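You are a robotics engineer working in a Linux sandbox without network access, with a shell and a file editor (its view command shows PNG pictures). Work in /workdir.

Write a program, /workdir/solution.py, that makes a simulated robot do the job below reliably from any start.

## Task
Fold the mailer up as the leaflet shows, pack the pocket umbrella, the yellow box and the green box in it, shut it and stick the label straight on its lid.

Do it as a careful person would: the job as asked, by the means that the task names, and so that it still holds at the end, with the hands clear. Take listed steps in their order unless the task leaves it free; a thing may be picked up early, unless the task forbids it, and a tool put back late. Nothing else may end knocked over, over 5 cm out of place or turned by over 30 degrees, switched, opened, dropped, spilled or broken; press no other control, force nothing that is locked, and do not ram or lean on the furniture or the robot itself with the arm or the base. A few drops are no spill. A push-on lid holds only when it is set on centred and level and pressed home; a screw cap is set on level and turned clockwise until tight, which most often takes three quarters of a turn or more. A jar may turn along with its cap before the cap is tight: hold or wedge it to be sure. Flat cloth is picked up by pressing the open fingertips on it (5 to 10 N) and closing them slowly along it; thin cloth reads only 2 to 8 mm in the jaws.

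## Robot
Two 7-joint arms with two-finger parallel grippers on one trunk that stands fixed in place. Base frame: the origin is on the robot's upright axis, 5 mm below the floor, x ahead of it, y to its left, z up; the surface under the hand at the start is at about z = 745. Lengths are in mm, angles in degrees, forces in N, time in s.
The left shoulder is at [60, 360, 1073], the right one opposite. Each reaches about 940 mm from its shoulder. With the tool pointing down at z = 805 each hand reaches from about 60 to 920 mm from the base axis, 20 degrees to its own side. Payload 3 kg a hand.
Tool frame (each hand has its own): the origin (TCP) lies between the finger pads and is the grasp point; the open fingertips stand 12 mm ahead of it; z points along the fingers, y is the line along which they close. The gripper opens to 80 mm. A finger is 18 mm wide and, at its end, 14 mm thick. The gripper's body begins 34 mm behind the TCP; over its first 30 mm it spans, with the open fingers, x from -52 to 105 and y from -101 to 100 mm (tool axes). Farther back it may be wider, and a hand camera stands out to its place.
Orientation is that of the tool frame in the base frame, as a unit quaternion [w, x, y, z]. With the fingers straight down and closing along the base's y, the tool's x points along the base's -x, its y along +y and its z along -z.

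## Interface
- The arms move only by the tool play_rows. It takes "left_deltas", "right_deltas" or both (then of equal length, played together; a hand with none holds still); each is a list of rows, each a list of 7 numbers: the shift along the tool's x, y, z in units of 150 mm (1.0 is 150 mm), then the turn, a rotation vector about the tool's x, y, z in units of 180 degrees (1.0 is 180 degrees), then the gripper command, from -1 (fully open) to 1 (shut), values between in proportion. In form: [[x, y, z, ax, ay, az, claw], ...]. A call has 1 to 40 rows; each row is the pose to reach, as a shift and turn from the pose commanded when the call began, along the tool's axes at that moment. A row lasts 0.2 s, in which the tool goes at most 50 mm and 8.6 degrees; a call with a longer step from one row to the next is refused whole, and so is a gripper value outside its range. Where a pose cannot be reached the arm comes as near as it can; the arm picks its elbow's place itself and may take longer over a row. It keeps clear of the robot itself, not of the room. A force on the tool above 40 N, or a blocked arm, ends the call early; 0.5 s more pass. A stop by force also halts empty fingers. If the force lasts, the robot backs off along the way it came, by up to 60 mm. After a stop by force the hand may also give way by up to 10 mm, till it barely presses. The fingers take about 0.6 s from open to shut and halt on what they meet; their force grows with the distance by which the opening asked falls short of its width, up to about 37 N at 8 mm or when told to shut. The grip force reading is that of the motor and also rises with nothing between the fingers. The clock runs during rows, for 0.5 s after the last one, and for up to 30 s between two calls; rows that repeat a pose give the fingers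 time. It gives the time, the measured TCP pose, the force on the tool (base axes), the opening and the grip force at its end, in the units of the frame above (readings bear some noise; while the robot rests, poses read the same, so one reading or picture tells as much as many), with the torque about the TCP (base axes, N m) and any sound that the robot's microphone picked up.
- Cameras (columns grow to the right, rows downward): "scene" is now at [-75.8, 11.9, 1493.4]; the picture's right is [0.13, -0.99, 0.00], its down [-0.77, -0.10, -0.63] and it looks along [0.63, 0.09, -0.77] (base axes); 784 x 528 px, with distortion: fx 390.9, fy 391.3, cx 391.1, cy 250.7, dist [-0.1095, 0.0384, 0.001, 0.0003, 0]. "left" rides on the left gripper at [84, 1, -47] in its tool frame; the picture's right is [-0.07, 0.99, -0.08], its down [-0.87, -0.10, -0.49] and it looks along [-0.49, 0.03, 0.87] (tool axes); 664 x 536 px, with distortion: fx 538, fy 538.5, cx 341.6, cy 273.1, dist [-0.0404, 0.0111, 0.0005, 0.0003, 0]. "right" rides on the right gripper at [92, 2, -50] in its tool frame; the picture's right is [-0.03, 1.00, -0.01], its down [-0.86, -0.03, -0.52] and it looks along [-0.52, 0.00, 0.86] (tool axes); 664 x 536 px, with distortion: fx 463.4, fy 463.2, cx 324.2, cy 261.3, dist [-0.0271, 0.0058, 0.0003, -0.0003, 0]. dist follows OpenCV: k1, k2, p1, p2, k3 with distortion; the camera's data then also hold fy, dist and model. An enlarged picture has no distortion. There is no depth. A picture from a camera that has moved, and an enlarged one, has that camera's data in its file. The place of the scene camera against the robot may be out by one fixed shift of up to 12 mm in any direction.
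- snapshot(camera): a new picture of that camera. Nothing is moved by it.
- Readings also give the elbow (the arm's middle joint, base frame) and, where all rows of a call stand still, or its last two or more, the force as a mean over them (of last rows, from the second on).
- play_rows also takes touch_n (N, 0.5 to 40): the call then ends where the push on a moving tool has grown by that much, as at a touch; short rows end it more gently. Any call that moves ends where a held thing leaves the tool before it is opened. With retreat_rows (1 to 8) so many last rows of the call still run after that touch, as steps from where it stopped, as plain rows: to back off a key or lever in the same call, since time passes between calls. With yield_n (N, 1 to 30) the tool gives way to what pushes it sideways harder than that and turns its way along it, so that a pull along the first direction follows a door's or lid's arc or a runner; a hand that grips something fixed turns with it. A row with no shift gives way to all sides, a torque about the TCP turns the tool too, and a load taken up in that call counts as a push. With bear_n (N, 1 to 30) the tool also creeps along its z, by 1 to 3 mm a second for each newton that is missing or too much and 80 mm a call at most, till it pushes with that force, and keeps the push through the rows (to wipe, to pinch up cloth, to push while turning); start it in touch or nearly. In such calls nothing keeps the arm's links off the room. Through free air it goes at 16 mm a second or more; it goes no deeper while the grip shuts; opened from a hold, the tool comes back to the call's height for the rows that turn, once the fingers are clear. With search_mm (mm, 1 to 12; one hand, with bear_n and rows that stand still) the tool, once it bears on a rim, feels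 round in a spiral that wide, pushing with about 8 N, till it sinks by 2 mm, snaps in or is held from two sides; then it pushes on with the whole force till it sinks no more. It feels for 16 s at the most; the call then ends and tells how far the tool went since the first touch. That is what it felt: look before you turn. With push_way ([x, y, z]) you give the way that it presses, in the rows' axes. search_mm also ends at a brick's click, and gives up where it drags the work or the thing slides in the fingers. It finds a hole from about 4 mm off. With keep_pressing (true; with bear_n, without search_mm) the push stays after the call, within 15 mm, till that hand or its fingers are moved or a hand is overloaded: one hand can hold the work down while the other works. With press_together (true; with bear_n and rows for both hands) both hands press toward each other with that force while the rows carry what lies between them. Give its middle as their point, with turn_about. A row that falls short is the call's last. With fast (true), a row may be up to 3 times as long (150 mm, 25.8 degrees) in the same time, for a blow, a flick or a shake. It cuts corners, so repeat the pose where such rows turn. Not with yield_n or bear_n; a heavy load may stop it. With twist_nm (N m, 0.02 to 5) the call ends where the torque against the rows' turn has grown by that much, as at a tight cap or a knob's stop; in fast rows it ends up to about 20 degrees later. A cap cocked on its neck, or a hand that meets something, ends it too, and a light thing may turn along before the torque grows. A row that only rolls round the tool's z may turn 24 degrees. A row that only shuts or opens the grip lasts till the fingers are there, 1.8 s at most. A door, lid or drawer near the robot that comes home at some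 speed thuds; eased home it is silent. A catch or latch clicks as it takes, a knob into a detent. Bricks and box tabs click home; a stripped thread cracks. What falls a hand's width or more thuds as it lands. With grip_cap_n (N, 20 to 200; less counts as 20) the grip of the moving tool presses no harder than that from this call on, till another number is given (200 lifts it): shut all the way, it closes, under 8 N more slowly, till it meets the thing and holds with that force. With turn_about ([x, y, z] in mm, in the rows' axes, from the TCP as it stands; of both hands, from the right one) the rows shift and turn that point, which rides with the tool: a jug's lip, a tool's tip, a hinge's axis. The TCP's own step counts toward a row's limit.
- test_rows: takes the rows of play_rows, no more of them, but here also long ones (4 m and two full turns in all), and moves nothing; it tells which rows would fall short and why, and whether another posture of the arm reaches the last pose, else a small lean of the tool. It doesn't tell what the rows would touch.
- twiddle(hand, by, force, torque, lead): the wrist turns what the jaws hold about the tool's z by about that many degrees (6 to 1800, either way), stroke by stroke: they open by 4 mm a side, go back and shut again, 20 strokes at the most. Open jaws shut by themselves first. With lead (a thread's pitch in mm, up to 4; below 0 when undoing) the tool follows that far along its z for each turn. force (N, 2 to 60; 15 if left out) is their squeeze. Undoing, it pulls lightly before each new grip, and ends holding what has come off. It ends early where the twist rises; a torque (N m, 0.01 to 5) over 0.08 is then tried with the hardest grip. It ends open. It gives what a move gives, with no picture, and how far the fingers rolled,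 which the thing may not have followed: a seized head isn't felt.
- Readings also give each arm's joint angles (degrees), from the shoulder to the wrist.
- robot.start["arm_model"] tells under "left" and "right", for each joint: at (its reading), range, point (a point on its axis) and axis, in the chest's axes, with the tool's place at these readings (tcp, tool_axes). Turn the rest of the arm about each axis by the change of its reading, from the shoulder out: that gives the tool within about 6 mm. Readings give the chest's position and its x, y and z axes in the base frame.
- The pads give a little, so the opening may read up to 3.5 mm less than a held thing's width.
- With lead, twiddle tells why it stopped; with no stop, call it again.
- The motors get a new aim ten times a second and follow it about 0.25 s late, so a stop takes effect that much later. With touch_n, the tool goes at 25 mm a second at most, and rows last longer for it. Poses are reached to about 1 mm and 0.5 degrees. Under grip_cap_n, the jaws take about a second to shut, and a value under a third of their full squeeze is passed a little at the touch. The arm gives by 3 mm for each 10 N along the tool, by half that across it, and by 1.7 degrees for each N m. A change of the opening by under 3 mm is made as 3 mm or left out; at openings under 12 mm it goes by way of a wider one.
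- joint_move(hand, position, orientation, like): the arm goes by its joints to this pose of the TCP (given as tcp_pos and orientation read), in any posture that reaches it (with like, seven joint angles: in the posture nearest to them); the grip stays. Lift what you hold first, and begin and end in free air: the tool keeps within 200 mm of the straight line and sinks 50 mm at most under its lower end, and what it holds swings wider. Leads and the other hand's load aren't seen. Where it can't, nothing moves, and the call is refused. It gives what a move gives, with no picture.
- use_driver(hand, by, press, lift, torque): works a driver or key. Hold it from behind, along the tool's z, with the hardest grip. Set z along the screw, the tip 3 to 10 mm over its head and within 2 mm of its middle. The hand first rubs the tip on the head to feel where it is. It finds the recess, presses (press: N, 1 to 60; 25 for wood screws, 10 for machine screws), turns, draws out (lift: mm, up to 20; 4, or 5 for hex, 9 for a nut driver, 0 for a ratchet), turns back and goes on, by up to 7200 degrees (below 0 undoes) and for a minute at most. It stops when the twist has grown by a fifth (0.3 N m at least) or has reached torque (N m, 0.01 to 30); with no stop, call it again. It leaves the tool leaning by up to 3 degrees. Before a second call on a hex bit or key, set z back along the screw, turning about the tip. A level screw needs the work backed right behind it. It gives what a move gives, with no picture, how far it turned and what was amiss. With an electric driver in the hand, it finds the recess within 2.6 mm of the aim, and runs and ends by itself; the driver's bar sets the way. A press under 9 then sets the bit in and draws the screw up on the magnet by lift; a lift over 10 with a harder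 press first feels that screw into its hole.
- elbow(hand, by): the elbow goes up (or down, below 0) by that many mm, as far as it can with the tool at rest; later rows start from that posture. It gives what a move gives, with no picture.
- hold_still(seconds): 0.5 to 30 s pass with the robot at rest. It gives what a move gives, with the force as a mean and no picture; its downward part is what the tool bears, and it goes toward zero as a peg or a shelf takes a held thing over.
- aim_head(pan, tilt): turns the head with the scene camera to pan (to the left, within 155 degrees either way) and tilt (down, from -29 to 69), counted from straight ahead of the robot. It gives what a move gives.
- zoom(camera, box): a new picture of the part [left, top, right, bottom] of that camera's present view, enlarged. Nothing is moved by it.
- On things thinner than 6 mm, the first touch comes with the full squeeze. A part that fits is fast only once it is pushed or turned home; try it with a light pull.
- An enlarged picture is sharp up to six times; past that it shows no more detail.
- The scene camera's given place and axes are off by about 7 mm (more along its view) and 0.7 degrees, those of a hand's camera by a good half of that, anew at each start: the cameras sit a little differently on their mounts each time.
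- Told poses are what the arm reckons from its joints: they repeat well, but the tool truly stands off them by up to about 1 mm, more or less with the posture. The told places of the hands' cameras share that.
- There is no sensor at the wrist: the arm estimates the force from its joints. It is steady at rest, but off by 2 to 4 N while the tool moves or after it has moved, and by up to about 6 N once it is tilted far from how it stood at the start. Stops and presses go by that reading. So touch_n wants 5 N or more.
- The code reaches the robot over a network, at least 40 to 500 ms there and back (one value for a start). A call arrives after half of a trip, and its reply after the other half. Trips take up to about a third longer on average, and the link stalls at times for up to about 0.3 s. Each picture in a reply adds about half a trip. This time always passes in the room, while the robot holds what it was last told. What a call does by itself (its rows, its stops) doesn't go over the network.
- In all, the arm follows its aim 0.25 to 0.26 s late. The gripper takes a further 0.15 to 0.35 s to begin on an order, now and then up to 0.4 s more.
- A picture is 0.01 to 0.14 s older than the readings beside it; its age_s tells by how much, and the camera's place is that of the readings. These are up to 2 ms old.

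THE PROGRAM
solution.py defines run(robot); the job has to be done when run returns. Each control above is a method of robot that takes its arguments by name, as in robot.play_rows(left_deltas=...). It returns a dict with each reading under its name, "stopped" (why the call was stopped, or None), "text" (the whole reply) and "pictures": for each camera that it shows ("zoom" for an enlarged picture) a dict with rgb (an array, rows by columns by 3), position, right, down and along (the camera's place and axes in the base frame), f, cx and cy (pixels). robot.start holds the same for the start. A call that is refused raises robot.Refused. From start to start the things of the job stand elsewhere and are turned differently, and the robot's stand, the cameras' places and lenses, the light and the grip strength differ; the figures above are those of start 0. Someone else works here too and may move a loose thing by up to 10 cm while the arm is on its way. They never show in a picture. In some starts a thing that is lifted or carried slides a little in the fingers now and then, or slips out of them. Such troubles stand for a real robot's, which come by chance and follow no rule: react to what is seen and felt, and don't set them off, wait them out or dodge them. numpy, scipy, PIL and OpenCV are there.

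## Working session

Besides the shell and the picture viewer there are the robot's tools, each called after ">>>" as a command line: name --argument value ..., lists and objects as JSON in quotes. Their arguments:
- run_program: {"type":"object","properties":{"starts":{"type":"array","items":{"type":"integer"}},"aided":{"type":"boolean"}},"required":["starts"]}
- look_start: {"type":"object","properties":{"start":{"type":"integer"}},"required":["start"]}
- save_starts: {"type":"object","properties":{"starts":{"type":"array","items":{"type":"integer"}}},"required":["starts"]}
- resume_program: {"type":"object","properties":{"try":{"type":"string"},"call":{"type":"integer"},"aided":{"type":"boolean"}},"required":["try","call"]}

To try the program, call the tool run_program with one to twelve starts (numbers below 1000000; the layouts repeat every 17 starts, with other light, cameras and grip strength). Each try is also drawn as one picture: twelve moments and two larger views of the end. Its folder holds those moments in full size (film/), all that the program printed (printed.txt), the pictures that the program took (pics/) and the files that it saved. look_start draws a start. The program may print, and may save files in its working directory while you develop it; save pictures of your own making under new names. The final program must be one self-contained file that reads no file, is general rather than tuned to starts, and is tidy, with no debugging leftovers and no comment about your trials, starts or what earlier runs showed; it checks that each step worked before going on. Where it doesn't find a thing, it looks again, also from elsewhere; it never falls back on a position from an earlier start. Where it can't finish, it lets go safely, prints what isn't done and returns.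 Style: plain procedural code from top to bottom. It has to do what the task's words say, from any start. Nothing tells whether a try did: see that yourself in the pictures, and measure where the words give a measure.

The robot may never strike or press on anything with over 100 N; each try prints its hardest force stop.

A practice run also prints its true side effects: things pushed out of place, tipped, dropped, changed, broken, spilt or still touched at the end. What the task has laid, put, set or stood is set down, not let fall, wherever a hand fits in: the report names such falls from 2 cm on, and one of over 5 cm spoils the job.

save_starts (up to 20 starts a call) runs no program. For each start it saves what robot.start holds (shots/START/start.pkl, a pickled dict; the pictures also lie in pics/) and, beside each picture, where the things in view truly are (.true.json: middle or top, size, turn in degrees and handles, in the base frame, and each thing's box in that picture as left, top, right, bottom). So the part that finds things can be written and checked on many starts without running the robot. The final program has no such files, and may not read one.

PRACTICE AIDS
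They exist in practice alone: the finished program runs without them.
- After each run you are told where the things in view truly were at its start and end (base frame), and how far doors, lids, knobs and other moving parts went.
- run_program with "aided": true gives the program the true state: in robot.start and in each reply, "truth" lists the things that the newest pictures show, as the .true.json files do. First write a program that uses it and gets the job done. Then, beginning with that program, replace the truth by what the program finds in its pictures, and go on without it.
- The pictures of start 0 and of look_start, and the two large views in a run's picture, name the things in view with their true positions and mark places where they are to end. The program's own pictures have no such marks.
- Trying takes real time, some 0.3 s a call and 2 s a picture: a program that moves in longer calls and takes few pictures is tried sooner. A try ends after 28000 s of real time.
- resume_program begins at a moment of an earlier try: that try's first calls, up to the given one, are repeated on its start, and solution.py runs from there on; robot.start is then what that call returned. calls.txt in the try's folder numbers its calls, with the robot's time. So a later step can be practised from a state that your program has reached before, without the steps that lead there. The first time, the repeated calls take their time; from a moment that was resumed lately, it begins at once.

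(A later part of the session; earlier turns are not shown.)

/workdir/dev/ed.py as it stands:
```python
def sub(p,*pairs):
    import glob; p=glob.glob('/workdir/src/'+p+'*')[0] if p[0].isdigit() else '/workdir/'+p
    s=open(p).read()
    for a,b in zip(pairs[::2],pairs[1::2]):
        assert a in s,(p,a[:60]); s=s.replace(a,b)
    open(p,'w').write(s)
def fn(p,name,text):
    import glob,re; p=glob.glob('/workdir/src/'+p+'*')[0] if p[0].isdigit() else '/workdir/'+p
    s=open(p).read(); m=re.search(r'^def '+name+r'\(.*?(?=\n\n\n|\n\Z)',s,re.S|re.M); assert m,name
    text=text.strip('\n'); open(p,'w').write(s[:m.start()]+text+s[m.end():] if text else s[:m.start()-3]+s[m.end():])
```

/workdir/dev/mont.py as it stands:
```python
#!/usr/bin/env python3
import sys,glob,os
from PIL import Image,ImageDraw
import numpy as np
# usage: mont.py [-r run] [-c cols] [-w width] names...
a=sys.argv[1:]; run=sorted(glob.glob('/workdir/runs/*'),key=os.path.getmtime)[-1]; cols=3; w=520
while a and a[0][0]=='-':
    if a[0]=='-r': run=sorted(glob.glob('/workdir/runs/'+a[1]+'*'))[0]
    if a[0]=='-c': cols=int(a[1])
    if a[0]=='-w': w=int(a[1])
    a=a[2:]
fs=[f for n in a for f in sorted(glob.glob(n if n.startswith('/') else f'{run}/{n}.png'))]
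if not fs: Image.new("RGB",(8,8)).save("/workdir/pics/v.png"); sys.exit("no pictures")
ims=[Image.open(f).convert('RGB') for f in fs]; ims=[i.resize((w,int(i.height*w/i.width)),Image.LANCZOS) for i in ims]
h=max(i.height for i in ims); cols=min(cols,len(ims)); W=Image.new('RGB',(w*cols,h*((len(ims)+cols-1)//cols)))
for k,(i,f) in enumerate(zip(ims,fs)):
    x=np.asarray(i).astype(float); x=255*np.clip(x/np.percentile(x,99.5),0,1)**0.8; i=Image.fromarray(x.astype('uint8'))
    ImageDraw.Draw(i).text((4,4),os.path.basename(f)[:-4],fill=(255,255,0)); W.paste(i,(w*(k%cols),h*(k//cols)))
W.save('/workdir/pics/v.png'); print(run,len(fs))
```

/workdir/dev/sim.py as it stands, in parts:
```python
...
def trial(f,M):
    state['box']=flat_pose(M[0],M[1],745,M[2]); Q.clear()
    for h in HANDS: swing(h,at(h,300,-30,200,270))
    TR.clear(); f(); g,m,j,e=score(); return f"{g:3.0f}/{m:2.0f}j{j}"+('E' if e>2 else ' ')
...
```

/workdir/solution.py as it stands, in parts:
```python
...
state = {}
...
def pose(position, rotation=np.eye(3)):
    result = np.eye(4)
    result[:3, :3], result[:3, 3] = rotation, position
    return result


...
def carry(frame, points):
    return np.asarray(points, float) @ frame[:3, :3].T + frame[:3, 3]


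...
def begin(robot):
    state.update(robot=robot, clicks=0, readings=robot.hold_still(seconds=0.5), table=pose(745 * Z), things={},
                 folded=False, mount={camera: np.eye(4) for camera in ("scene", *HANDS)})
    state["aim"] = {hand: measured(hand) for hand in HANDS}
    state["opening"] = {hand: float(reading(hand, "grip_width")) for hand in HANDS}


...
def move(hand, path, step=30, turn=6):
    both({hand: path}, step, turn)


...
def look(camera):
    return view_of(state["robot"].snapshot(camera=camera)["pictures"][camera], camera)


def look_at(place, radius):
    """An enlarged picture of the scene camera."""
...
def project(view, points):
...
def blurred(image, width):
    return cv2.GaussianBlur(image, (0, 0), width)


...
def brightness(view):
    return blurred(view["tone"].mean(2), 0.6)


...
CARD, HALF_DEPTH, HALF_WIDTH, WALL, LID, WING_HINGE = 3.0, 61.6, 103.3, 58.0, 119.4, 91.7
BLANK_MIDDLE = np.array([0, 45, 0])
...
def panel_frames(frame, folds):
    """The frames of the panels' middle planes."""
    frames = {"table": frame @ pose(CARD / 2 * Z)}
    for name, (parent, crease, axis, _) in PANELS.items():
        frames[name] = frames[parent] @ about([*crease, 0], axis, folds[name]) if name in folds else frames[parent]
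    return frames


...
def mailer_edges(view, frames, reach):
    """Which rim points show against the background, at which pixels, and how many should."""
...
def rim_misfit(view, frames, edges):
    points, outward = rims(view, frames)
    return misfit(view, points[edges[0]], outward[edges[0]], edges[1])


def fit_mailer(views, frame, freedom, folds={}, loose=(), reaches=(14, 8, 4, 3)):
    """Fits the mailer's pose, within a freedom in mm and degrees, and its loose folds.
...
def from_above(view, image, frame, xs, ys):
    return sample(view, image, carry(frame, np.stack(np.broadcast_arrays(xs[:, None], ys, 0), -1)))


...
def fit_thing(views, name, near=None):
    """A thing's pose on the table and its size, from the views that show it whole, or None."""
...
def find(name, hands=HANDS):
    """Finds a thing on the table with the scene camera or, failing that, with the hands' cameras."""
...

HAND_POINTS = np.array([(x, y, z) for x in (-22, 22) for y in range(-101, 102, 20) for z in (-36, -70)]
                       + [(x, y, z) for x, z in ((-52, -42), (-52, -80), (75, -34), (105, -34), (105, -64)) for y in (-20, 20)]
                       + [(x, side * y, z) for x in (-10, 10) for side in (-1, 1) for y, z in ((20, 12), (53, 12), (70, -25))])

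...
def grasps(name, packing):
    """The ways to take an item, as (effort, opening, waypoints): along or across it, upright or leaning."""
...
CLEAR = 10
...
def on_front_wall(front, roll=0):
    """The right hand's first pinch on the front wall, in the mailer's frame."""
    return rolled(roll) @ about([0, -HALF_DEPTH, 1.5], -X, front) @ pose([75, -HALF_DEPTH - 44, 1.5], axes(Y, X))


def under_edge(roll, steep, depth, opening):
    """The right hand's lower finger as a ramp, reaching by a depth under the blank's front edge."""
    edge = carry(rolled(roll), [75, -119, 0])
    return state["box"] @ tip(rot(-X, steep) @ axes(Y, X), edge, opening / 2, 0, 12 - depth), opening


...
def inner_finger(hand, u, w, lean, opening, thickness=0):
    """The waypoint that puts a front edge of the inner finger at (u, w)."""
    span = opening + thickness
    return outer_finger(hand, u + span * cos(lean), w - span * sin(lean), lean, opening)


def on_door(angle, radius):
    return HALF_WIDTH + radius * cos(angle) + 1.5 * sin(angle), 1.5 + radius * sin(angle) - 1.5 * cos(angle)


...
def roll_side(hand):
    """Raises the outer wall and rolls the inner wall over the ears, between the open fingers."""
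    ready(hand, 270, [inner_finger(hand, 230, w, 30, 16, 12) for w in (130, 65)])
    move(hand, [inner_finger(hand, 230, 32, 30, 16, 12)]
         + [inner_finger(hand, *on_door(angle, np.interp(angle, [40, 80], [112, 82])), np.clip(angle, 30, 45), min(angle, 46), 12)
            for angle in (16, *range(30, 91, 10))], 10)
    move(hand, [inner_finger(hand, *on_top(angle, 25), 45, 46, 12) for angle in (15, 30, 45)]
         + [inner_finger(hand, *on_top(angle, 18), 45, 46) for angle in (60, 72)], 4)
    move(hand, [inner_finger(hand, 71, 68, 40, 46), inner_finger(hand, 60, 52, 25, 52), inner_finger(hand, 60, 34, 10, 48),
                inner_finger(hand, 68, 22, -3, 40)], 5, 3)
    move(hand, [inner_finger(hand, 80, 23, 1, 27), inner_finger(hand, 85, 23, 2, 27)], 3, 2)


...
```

```bash
cd /workdir; awk 'length>125{print FNR": "$0}' solution.py
```

```text
410:                 ("wing", "lid", WING_HINGE, wing), ("outer wall", "bottom", HALF_WIDTH, rectangle(HALF_WIDTH, 161.5, -63.3, 63.3)),
512:     edges = [mailer_edges(view, panel_frames(fit_mailer([view], frame, [15, 15, 15, 1, 1, 3], reaches=(25, 14, 8, 4))[0], {}), 3)
522:         return np.concatenate([rim_misfit(dict(view, pose=view["told"] @ mounts[view["camera"]]), panel_frames(blank, {}), found)
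532: SIZES = {"pocket umbrella": (145, 43, 25), "yellow box": (62, 36, 22), "green box": (70, 37, 24), "label feeder": (119, 107, 73)}
585:     return [cv2.convexHull(contour)[:, 0] for contour in cv2.findContours(joined, cv2.RETR_EXTERNAL, cv2.CHAIN_APPROX_SIMPLE)[0]]
630:     return min((least_squares(errors, np.r_[middle[:2], turn, size], loss="soft_l1", max_nfev=20) for turn in range(0, 180, 45)),
674:         edges = [find_edges(view, image, carry(trial, points), normals @ trial[:3, :3].T, reach) for view, image in zip(views, images)]
682:     top = max(tops, key=lambda top: from_above(views[0], brightness(views[0]), top, np.arange(-20, 21), np.arange(-45, -10))[0].mean())
724:     return fit_mailer([look_at(carry(rough, BLANK_MIDDLE), 270)], rough, [20, 20, 0 if "tint" in state else 20, 0, 0, 5])[::2]
808:                        + [(x, y, z) for x, z in ((-52, -42), (-52, -80), (75, -34), (105, -34), (105, -64)) for y in (-20, 20)]
809:                        + [(x, side * y, z) for x in (-10, 10) for side in (-1, 1) for y, z in ((20, 12), (53, 12), (70, -25))])
887:     state["places"] = {"folding": work_place(FOLD_ZONE, (-100, -95, -90, -85), [(75, -62, 250), (390, -15, 200), (140, -100, 250)]),
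888:                        "packing": work_place(LID_ZONE, (-90, -85), [(250, -50, 270), (300, 150, 230), (270, 210, 180), (0, -100, 270)])}
945:     return min(((cost(effort, way), opening, way) for effort, opening, way in grasps(name, packing)), key=lambda grasp: grasp[0])
956:         place, size = state["things"][name] = fit_thing(views, name, expected) or fit_thing(views[:1], name, expected) or find(name, [hand])
1131:     under = [under_edge(*key) for key in [(0, 74, 14, 80), (2, 70, 15, 80), (5, 62, 16, 80), (10, 53, 18, 80), (15, 53, 18, 60)]
1148:     move("right", [box @ pose([0, near + (roll - 73) / 4, CLEAR + 5]) @ on_front_wall(12, roll) for roll in range(73, 116, 6)]
1185:     glide(hand, stroke(hand, [(88, 30, 75, 265, 24, -5, 14), (120, 0, 115, 280, 22, 0, 14), (140, -128, 100, 350, 5, 0, 60)]))
1285:          + [inner_finger(hand, *on_door(angle, np.interp(angle, [40, 80], [112, 82])), np.clip(angle, 30, 45), min(angle, 46), 12)
```

```bash
cd /workdir/dev; cat > /tmp/p.py <<'E'
exec(open('/workdir/dev/ed.py').read())
sub('22','''("wing", "lid", WING_HINGE, wing), ("outer''','''("wing", "lid", WING_HINGE, wing),
                ("outer''',
'''    edges = [mailer_edges(view, panel_frames(fit_mailer([view], frame, [15, 15, 15, 1, 1, 3], reaches=(25, 14, 8, 4))[0], {}), 3)
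             for view in views]
''','''    singly = [fit_mailer([view], frame, [15, 15, 15, 1, 1, 3], reaches=(25, 14, 8, 4))[0] for view in views]
    edges = [mailer_edges(view, panel_frames(blank, {}), 3) for view, blank in zip(views, singly)]
''',
'''        return np.concatenate([rim_misfit(dict(view, pose=view["told"] @ mounts[view["camera"]]), panel_frames(blank, {}), found)
''','''        frames = panel_frames(blank, {})
        return np.concatenate([rim_misfit(dict(view, pose=view["told"] @ mounts[view["camera"]]), frames, found)
''')
sub('24',''' "label feeder": (119''','''
         "label feeder": (119''',
'''    return [cv2.convexHull(contour)[:, 0] for contour in cv2.findContours(joined, cv2.RETR_EXTERNAL, cv2.CHAIN_APPROX_SIMPLE)[0]]
''','''    contours = cv2.findContours(joined, cv2.RETR_EXTERNAL, cv2.CHAIN_APPROX_SIMPLE)[0]
    return [cv2.convexHull(contour)[:, 0] for contour in contours]
''',
'''    return min((least_squares(errors, np.r_[middle[:2], turn, size], loss="soft_l1", max_nfev=20) for turn in range(0, 180, 45)),
               key=lambda fit: fit.cost)
''','''    return min((least_squares(errors, np.r_[middle[:2], turn, size], loss="soft_l1", max_nfev=20)
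                for turn in range(0, 180, 45)), key=lambda fit: fit.cost)
''',
'''normals @ trial[:3, :3].T, reach) for view''','''normals @ trial[:3, :3].T, reach)
                 for view''',
'''    top = max(tops, key=lambda top: from_above(views[0], brightness(views[0]), top, np''','''    image = brightness(views[0])
    top = max(tops, key=lambda top: from_above(views[0], image, top, np''')
sub('30','''    return fit_mailer([look_at(carry(rough, BLANK_MIDDLE), 270)], rough, [20, 20, 0 if "tint" in state else 20, 0, 0, 5])[::2]
''','''    height_doubt = 0 if "tint" in state else 20
    return fit_mailer([look_at(carry(rough, BLANK_MIDDLE), 270)], rough, [20, 20, height_doubt, 0, 0, 5])[::2]
''')
sub('35','''HAND_POINTS = np.array([(x, y, z) for x in (-22, 22) for y in range(-101, 102, 20) for z in (-36, -70)]
                       + [(x''','''HAND_POINTS = np.array(
    [(x, y, z) for x in (-22, 22) for y in range(-101, 102, 20) for z in (-36, -70)]
    + [(x''','''                       + [(x, side''','''    + [(x, side''',
'''    state["places"] = {"folding"''','''    state["places"] = {
        "folding"''','''                       "packing"''','''        "packing"''')
sub('40','''grasps(name, packing)), key=''','''grasps(name, packing)),
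               key=''',
'''        place, size = state["things"][name] = fit_thing(views, name, expected) or fit_thing(views[:1], name, expected) or find(name, [hand])
''','''        found = fit_thing(views, name, expected) or fit_thing(views[:1], name, expected) or find(name, [hand])
        place, size = state["things"][name] = found
''')
sub('50','''    under = [under_edge(*key) for key in [(0, 74, 14, 80), (2, 70, 15, 80), (5, 62, 16, 80), (10, 53, 18, 80), (15, 53, 18, 60)]
             + [(roll, min(36 + roll, 60), 18, 40) for roll in range(20, 56, 5)]]
''','''    ramp = [(0, 74, 14, 80), (2, 70, 15, 80), (5, 62, 16, 80), (10, 53, 18, 80), (15, 53, 18, 60)]
    under = [under_edge(*key) for key in ramp + [(roll, min(36 + roll, 60), 18, 40) for roll in range(20, 56, 5)]]
''',
'''    move("right", [box @ pose([0, near + (roll - 73) / 4, CLEAR + 5]) @ on_front_wall(12, roll) for roll in range(73, 116, 6)]
         + [box''','''    hanging = [box @ pose([0, near + (roll - 73) / 4, CLEAR + 5]) @ on_front_wall(12, roll) for roll in range(73, 116, 6)]
    move("right", hanging + [box''',
'''(120, 0, 115, 280, 22, 0, 14), (140''','''(120, 0, 115, 280, 22, 0, 14),
                              (140''',
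'''    move(hand, [inner_finger(hand, 230, 32, 30, 16, 12)]
         + [inner_finger(hand, *on_door(angle, np.interp(angle, [40, 80], [112, 82])), np.clip(angle, 30, 45), min(angle, 46), 12)
            for angle in (16, *range(30, 91, 10))], 10)
''','''    raising = [(*on_door(angle, np.interp(angle, [40, 80], [112, 82])), np.clip(angle, 30, 45), min(angle, 46))
               for angle in (16, *range(30, 91, 10))]
    move(hand, [inner_finger(hand, *key, 12) for key in [(230, 32, 30, 16)] + raising], 10)
''')
E
python3 /tmp/p.py; ./final; awk 'length>125{print FNR": "$0}' ../solution.py
cat > e37.py <<'E'
def run(robot):
    begin(robot); state['scene']=look('scene'); v=state['scene']
    g=v['tone'].mean(2); e=blurred(abs(g-blurred(g,1.5)),18)[100:220,250:560]; r,c=np.unravel_index(e.argmax(),e.shape); r+=100; c+=250
    if 'leaflet' in TRUTH: c,r=project(v,np.array(TRUTH['leaflet']['centre']))
    p=state['robot'].zoom(camera='scene',box=[int(c-85),int(r-57),int(c+85),int(r+57)])['pictures']['zoom']; Image.fromarray(p['rgb']).save('leaf.png')
E
./mk e37
```

```text
(no output)
```

>>> run_program --starts '[222,229,34,213]' --aided true

```text
start 222: the program ran to its end; ended at 1 s after 3 calls; force stops 0; side effects: none; picture: runs/144_start222/film.png
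truly, at the start (base frame, mm): mailer middle [443.0, -82.0, 743.0], turned -105.0 degrees; pocket umbrella middle [644.0, 210.0, 754.0], turned -65.0 degrees; mailer inside top [447.0, -83.0, 744.0], turned -105.0 degrees; yellow box middle [668.0, 362.0, 752.0], turned -12.0 degrees; green box middle [361.0, -380.0, 753.0], turned -114.0 degrees; label middle [652.0, -321.0, 816.0], turned -101.0 degrees; mailer right inner wall middle [391.0, -271.0, 743.0], turned to 0.0 degrees (shut 90.0, open 0.0); mailer left inner wall middle [495.0, 108.0, 743.0], turned to 0.0 degrees (shut 90.0, open 0.0); mailer right wall top middle [400.0, -241.0, 743.0], turned to 0.0 degrees (shut 90.0, open 0.0); mailer right back ear middle [496.0, -228.0, 743.0], turned to 0.0 degrees (shut 90.0, open 0.0); mailer right outer wall middle [408.0, -210.0, 743.0], turned to 0.0 degrees (shut 90.0, open 0.0); mailer left wall top middle [487.0, 77.0, 743.0], turned to 0.0 degrees (shut 90.0, open 0.0); mailer left outer wall middle [478.0, 46.0, 743.0], turned to 0.0 degrees (shut 90.0, open 0.0); mailer left front ear middle [391.0, 65.0, 743.0], turned to -0.0 degrees (shut 90.0, open 0.0); mailer right lid wing middle [588.0, -239.0, 743.0], turned to 0.0 degrees (shut 90.0, open 0.0); mailer right front ear middle [324.0, -181.0, 743.0], turned to -0.0 degrees (shut 90.0, open 0.0)
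truly, at the end (base frame, mm): mailer middle [443.0, -82.0, 743.0], turned -105.0 degrees; pocket umbrella middle [644.0, 210.0, 754.0], turned -65.0 degrees; mailer inside top [447.0, -83.0, 744.0], turned -105.0 degrees; yellow box middle [668.0, 362.0, 752.0], turned -12.0 degrees; green box middle [361.0, -380.0, 753.0], turned -114.0 degrees; label middle [652.0, -321.0, 816.0], turned -101.0 degrees; mailer right inner wall middle [391.0, -271.0, 743.0], turned to 0.0 degrees (shut 90.0, open 0.0); mailer left inner wall middle [495.0, 108.0, 743.0], turned to 0.0 degrees (shut 90.0, open 0.0); mailer right wall top middle [400.0, -241.0, 743.0], turned to 0.0 degrees (shut 90.0, open 0.0); mailer right back ear middle [496.0, -228.0, 743.0], turned to 0.0 degrees (shut 90.0, open 0.0); mailer right outer wall middle [408.0, -210.0, 743.0], turned to 0.0 degrees (shut 90.0, open 0.0); mailer left wall top middle [487.0, 77.0, 743.0], turned to 0.0 degrees (shut 90.0, open 0.0); mailer left outer wall middle [478.0, 46.0, 743.0], turned to 0.0 degrees (shut 90.0, open 0.0); mailer left front ear middle [391.0, 65.0, 743.0], turned to -0.0 degrees (shut 90.0, open 0.0); mailer right lid wing middle [588.0, -239.0, 743.0], turned to 0.0 degrees (shut 90.0, open 0.0); mailer right front ear middle [324.0, -181.0, 743.0], turned to -0.0 degrees (shut 90.0, open 0.0)
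truly, parts that move: mailer right inner wall turns from 90 (shut) to 0 (open) degrees: 0 at the start, 0 to 0 on the way, 0 at the end; mailer left inner wall turns from 90 (shut) to 0 (open) degrees: 0 at the start, 0 to 0 on the way, 0 at the end; mailer right wall top turns from 90 (shut) to 0 (open) degrees: 0 at the start, 0 to 0 on the way, 0 at the end; mailer right back ear turns from 90 (shut) to 0 (open) degrees: 0 at the start, 0 to 0 on the way, 0 at the end; mailer right outer wall turns from 90 (shut) to 0 (open) degrees: 0 at the start, 0 to 0 on the way, 0 at the end; mailer left wall top turns from 90 (shut) to 0 (open) degrees: 0 at the start, 0 to 0 on the way, 0 at the end; mailer left outer wall turns from 90 (shut) to 0 (open) degrees: 0 at the start, 0 to 0 on the way, 0 at the end; mailer left front ear turns from 90 (shut) to 0 (open) degrees: -0 at the start, -0 to -0 on the way, -0 at the end

start 229: the program ran to its end; ended at 1 s after 3 calls; force stops 0; side effects: none; picture: runs/144_start229/film.png
truly, at the start (base frame, mm): mailer middle [424.0, -41.0, 732.0], turned -76.0 degrees; pocket umbrella middle [516.0, 371.0, 743.0], turned 130.0 degrees; mailer inside top [428.0, -40.0, 734.0], turned -76.0 degrees; yellow box middle [290.0, 270.0, 741.0], turned -67.0 degrees; green box middle [353.0, -289.0, 742.0], turned 146.0 degrees; label middle [626.0, -342.0, 806.0], turned -96.0 degrees; mailer right inner wall middle [473.0, -232.0, 732.0], turned to 0.0 degrees (shut 90.0, open 0.0); mailer right wall top middle [465.0, -201.0, 732.0], turned to 0.0 degrees (shut 90.0, open 0.0); mailer right outer wall middle [457.0, -170.0, 732.0], turned to 0.0 degrees (shut 90.0, open 0.0); mailer right back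 ear middle [542.0, -143.0, 732.0], turned to 0.0 degrees (shut 90.0, open 0.0); mailer right front ear middle [369.0, -187.0, 732.0], turned to -0.0 degrees (shut 90.0, open 0.0); label feeder middle [664.0, -346.0, 768.0], turned -96.0 degrees; mailer left lid wing middle [572.0, 113.0, 732.0], turned to 0.0 degrees (shut 90.0, open 0.0); mailer right lid wing middle [627.0, -107.0, 732.0], turned to 0.0 degrees (shut 90.0, open 0.0); mailer left back ear middle [480.0, 104.0, 732.0], turned to 0.0 degrees (shut 90.0, open 0.0); mailer back wall middle [512.0, -19.0, 732.0], turned to -0.0 degrees (shut 90.0, open 0.0)
truly, at the end (base frame, mm): mailer middle [424.0, -41.0, 732.0], turned -76.0 degrees; pocket umbrella middle [516.0, 371.0, 743.0], turned 130.0 degrees; mailer inside top [428.0, -40.0, 734.0], turned -76.0 degrees; yellow box middle [290.0, 270.0, 741.0], turned -67.0 degrees; green box middle [353.0, -289.0, 742.0], turned 146.0 degrees; label middle [626.0, -342.0, 806.0], turned -96.0 degrees; mailer right inner wall middle [473.0, -232.0, 732.0], turned to 0.0 degrees (shut 90.0, open 0.0); mailer right wall top middle [465.0, -201.0, 732.0], turned to 0.0 degrees (shut 90.0, open 0.0); mailer right outer wall middle [457.0, -170.0, 732.0], turned to 0.0 degrees (shut 90.0, open 0.0); mailer right back ear middle [542.0, -143.0, 732.0], turned to 0.0 degrees (shut 90.0, open 0.0); mailer right front ear middle [369.0, -187.0, 732.0], turned to -0.0 degrees (shut 90.0, open 0.0); label feeder middle [664.0, -346.0, 768.0], turned -96.0 degrees; mailer left lid wing middle [572.0, 113.0, 732.0], turned to 0.0 degrees (shut 90.0, open 0.0); mailer right lid wing middle [627.0, -107.0, 732.0], turned to 0.0 degrees (shut 90.0, open 0.0); mailer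 left back ear middle [480.0, 104.0, 732.0], turned to 0.0 degrees (shut 90.0, open 0.0); mailer back wall middle [512.0, -19.0, 732.0], turned to -0.0 degrees (shut 90.0, open 0.0)
truly, parts that move: mailer right inner wall turns from 90 (shut) to 0 (open) degrees: 0 at the start, 0 to 0 on the way, 0 at the end; mailer right wall top turns from 90 (shut) to 0 (open) degrees: 0 at the start, 0 to 0 on the way, 0 at the end; mailer right outer wall turns from 90 (shut) to 0 (open) degrees: 0 at the start, 0 to 0 on the way, 0 at the end; mailer right back ear turns from 90 (shut) to 0 (open) degrees: 0 at the start, 0 to 0 on the way, 0 at the end; mailer right front ear turns from 90 (shut) to 0 (open) degrees: -0 at the start, -0 to -0 on the way, -0 at the end; mailer left lid wing turns from 90 (shut) to 0 (open) degrees: 0 at the start, 0 to 0 on the way, 0 at the end; mailer right lid wing turns from 90 (shut) to 0 (open) degrees: 0 at the start, 0 to 0 on the way, 0 at the end; mailer left back ear turns from 90 (shut) to 0 (open) degrees: 0 at the start, 0 to 0 on the way, 0 at the end

start 34: the program ran to its end; ended at 1 s after 3 calls; force stops 0; side effects: none; picture: runs/144_start34/film.png
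truly, at the start (base frame, mm): mailer middle [448.0, 7.0, 746.0], turned -98.0 degrees; pocket umbrella middle [624.0, 365.0, 758.0], turned 28.0 degrees; mailer inside top [452.0, 7.0, 748.0], turned -98.0 degrees; yellow box middle [503.0, -313.0, 757.0], turned -140.0 degrees; green box middle [476.0, 403.0, 757.0], turned 156.0 degrees; label middle [656.0, -280.0, 820.0], turned -130.0 degrees; label feeder middle [685.0, -305.0, 782.0], turned -130.0 degrees; mailer right lid wing middle [612.0, -129.0, 746.0], turned to 0.0 degrees (shut 90.0, open 0.0); mailer right back ear middle [520.0, -131.0, 746.0], turned to 0.0 degrees (shut 90.0, open 0.0); mailer right inner wall middle [422.0, -188.0, 746.0], turned to 0.0 degrees (shut 90.0, open 0.0); mailer right wall top middle [426.0, -156.0, 746.0], turned to 0.0 degrees (shut 90.0, open 0.0); mailer right outer wall middle [430.0, -124.0, 746.0], turned to 0.0 degrees (shut 90.0, open 0.0); mailer left inner wall middle [474.0, 202.0, 746.0], turned to 0.0 degrees (shut 90.0, open 0.0); mailer lid middle [626.0, -17.0, 746.0], turned to -0.0 degrees (shut 90.0, open 0.0); mailer left wall top middle [470.0, 171.0, 746.0], turned to 0.0 degrees (shut 90.0, open 0.0); mailer tuck flap middle [710.0, -28.0, 746.0], turned to -0.0 degrees (shut 90.0, open 0.0)
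truly, at the end (base frame, mm): mailer middle [448.0, 7.0, 746.0], turned -98.0 degrees; pocket umbrella middle [624.0, 365.0, 758.0], turned 28.0 degrees; mailer inside top [452.0, 7.0, 748.0], turned -98.0 degrees; yellow box middle [503.0, -313.0, 757.0], turned -140.0 degrees; green box middle [476.0, 403.0, 757.0], turned 156.0 degrees; label middle [656.0, -280.0, 820.0], turned -130.0 degrees; label feeder middle [685.0, -305.0, 782.0], turned -130.0 degrees; mailer right lid wing middle [612.0, -129.0, 746.0], turned to 0.0 degrees (shut 90.0, open 0.0); mailer right back ear middle [520.0, -131.0, 746.0], turned to 0.0 degrees (shut 90.0, open 0.0); mailer right inner wall middle [422.0, -188.0, 746.0], turned to 0.0 degrees (shut 90.0, open 0.0); mailer right wall top middle [426.0, -156.0, 746.0], turned to 0.0 degrees (shut 90.0, open 0.0); mailer right outer wall middle [430.0, -124.0, 746.0], turned to 0.0 degrees (shut 90.0, open 0.0); mailer left inner wall middle [474.0, 202.0, 746.0], turned to 0.0 degrees (shut 90.0, open 0.0); mailer lid middle [626.0, -17.0, 746.0], turned to -0.0 degrees (shut 90.0, open 0.0); mailer left wall top middle [470.0, 171.0, 746.0], turned to 0.0 degrees (shut 90.0, open 0.0); mailer tuck flap middle [710.0, -28.0, 746.0], turned to -0.0 degrees (shut 90.0, open 0.0)
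truly, parts that move: mailer right lid wing turns from 90 (shut) to 0 (open) degrees: 0 at the start, 0 to 0 on the way, 0 at the end; mailer right back ear turns from 90 (shut) to 0 (open) degrees: 0 at the start, 0 to 0 on the way, 0 at the end; mailer right inner wall turns from 90 (shut) to 0 (open) degrees: 0 at the start, 0 to 0 on the way, 0 at the end; mailer right wall top turns from 90 (shut) to 0 (open) degrees: 0 at the start, 0 to 0 on the way, 0 at the end; mailer right outer wall turns from 90 (shut) to 0 (open) degrees: 0 at the start, 0 to 0 on the way, 0 at the end; mailer left inner wall turns from 90 (shut) to 0 (open) degrees: 0 at the start, 0 to 0 on the way, 0 at the end; mailer lid turns from 90 (shut) to 0 (open) degrees: -0 at the start, -0 to -0 on the way, -0 at the end; mailer left wall top turns from 90 (shut) to 0 (open) degrees: 0 at the start, 0 to 0 on the way, 0 at the end

start 213: the program ran to its end; ended at 1 s after 3 calls; force stops 0; side effects: none; picture: runs/144_start213/film.png
truly, at the start (base frame, mm): mailer middle [426.0, 68.0, 740.0], turned -72.0 degrees; pocket umbrella middle [650.0, 374.0, 751.0], turned -84.0 degrees; mailer inside top [430.0, 69.0, 742.0], turned -72.0 degrees; yellow box middle [426.0, 417.0, 750.0], turned -126.0 degrees; green box middle [464.0, -199.0, 751.0], turned 44.0 degrees; label middle [628.0, -191.0, 814.0], turned -86.0 degrees; mailer right outer wall middle [466.0, -58.0, 740.0], turned to 0.0 degrees (shut 90.0, open 0.0); mailer right wall top middle [476.0, -89.0, 740.0], turned to 0.0 degrees (shut 90.0, open 0.0); mailer right inner wall middle [485.0, -119.0, 740.0], turned to 0.0 degrees (shut 90.0, open 0.0); mailer right back ear middle [550.0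, -26.0, 740.0], turned to 0.0 degrees (shut 90.0, open 0.0); mailer right front ear middle [379.0, -80.0, 740.0], turned to -0.0 degrees (shut 90.0, open 0.0); mailer back wall middle [513.0, 95.0, 740.0], turned to -0.0 degrees (shut 90.0, open 0.0); mailer right lid wing middle [633.0, 14.0, 740.0], turned to 0.0 degrees (shut 90.0, open 0.0); mailer front wall middle [340.0, 41.0, 740.0], turned to 0.0 degrees (shut 90.0, open 0.0); label feeder middle [666.0, -188.0, 776.0], turned -86.0 degrees; mailer lid middle [597.0, 122.0, 740.0], turned to -0.0 degrees (shut 90.0, open 0.0)
truly, at the end (base frame, mm): mailer middle [426.0, 68.0, 740.0], turned -72.0 degrees; pocket umbrella middle [650.0, 374.0, 751.0], turned -84.0 degrees; mailer inside top [430.0, 69.0, 742.0], turned -72.0 degrees; yellow box middle [426.0, 417.0, 750.0], turned -126.0 degrees; green box middle [464.0, -199.0, 751.0], turned 44.0 degrees; label middle [628.0, -191.0, 814.0], turned -86.0 degrees; mailer right outer wall middle [466.0, -58.0, 740.0], turned to 0.0 degrees (shut 90.0, open 0.0); mailer right wall top middle [476.0, -89.0, 740.0], turned to 0.0 degrees (shut 90.0, open 0.0); mailer right inner wall middle [485.0, -119.0, 740.0], turned to 0.0 degrees (shut 90.0, open 0.0); mailer right back ear middle [550.0, -26.0, 740.0], turned to 0.0 degrees (shut 90.0, open 0.0); mailer right front ear middle [379.0, -80.0, 740.0], turned to -0.0 degrees (shut 90.0, open 0.0); mailer back wall middle [513.0, 95.0, 740.0], turned to -0.0 degrees (shut 90.0, open 0.0); mailer right lid wing middle [633.0, 14.0, 740.0], turned to 0.0 degrees (shut 90.0, open 0.0); mailer front wall middle [340.0, 41.0, 740.0], turned to 0.0 degrees (shut 90.0, open 0.0); label feeder middle [666.0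, -188.0, 776.0], turned -86.0 degrees; mailer lid middle [597.0, 122.0, 740.0], turned to -0.0 degrees (shut 90.0, open 0.0)
truly, parts that move: mailer right outer wall turns from 90 (shut) to 0 (open) degrees: 0 at the start, 0 to 0 on the way, 0 at the end; mailer right wall top turns from 90 (shut) to 0 (open) degrees: 0 at the start, 0 to 0 on the way, 0 at the end; mailer right inner wall turns from 90 (shut) to 0 (open) degrees: 0 at the start, 0 to 0 on the way, 0 at the end; mailer right back ear turns from 90 (shut) to 0 (open) degrees: 0 at the start, 0 to 0 on the way, 0 at the end; mailer right front ear turns from 90 (shut) to 0 (open) degrees: -0 at the start, -0 to -0 on the way, -0 at the end; mailer back wall turns from 90 (shut) to 0 (open) degrees: -0 at the start, -0 to -0 on the way, -0 at the end; mailer right lid wing turns from 90 (shut) to 0 (open) degrees: 0 at the start, 0 to 0 on the way, 0 at the end; mailer front wall turns from 90 (shut) to 0 (open) degrees: 0 at the start, 0 to 0 on the way, 0 at the end
```

```bash
cd /workdir; python3 dev/mont.py -c 2 -w 760 /workdir/runs/144*/leaf.png
```

```text
/workdir/runs/144_start34 4
```

View /workdir/pics/v.png

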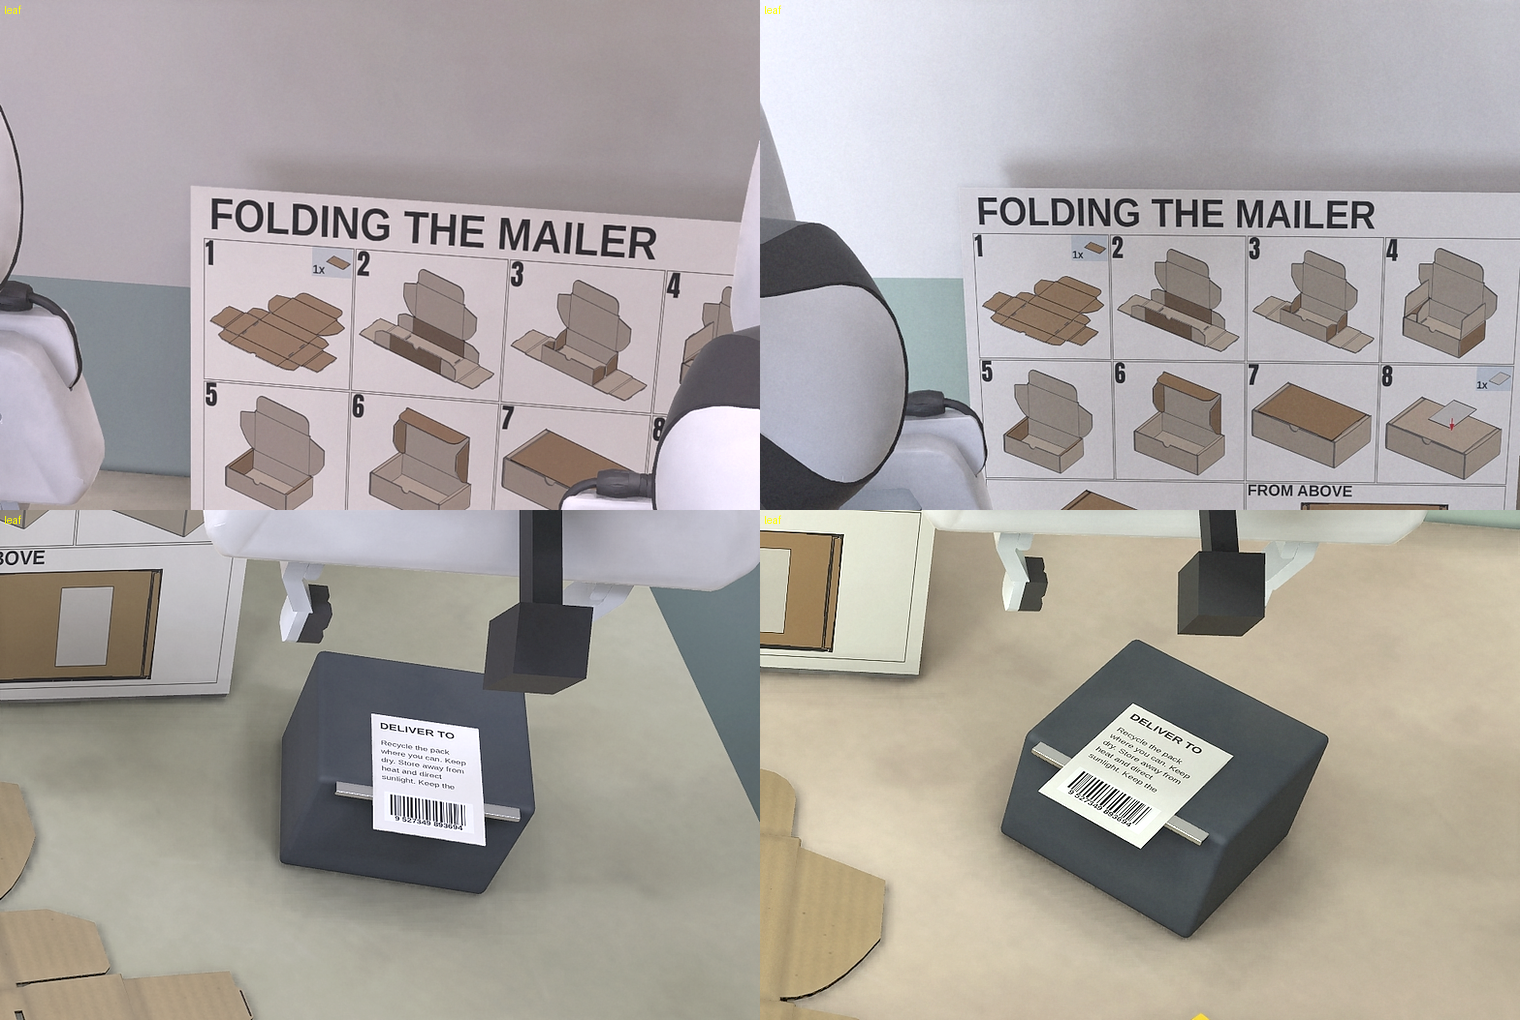

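```bash
cd /workdir; dev/final; cp solution.py dev/bak/final145.py; grep -n "TRUTH\|DBG\|log(\|keep(\|see(" solution.py; wc -l solution.py
```

```text
278:            "tone": np.log(picture["rgb"].astype(np.float32) + 6)}
600:            blobs.append((abs(np.log(ratio)), hull))
1695 solution.py
```

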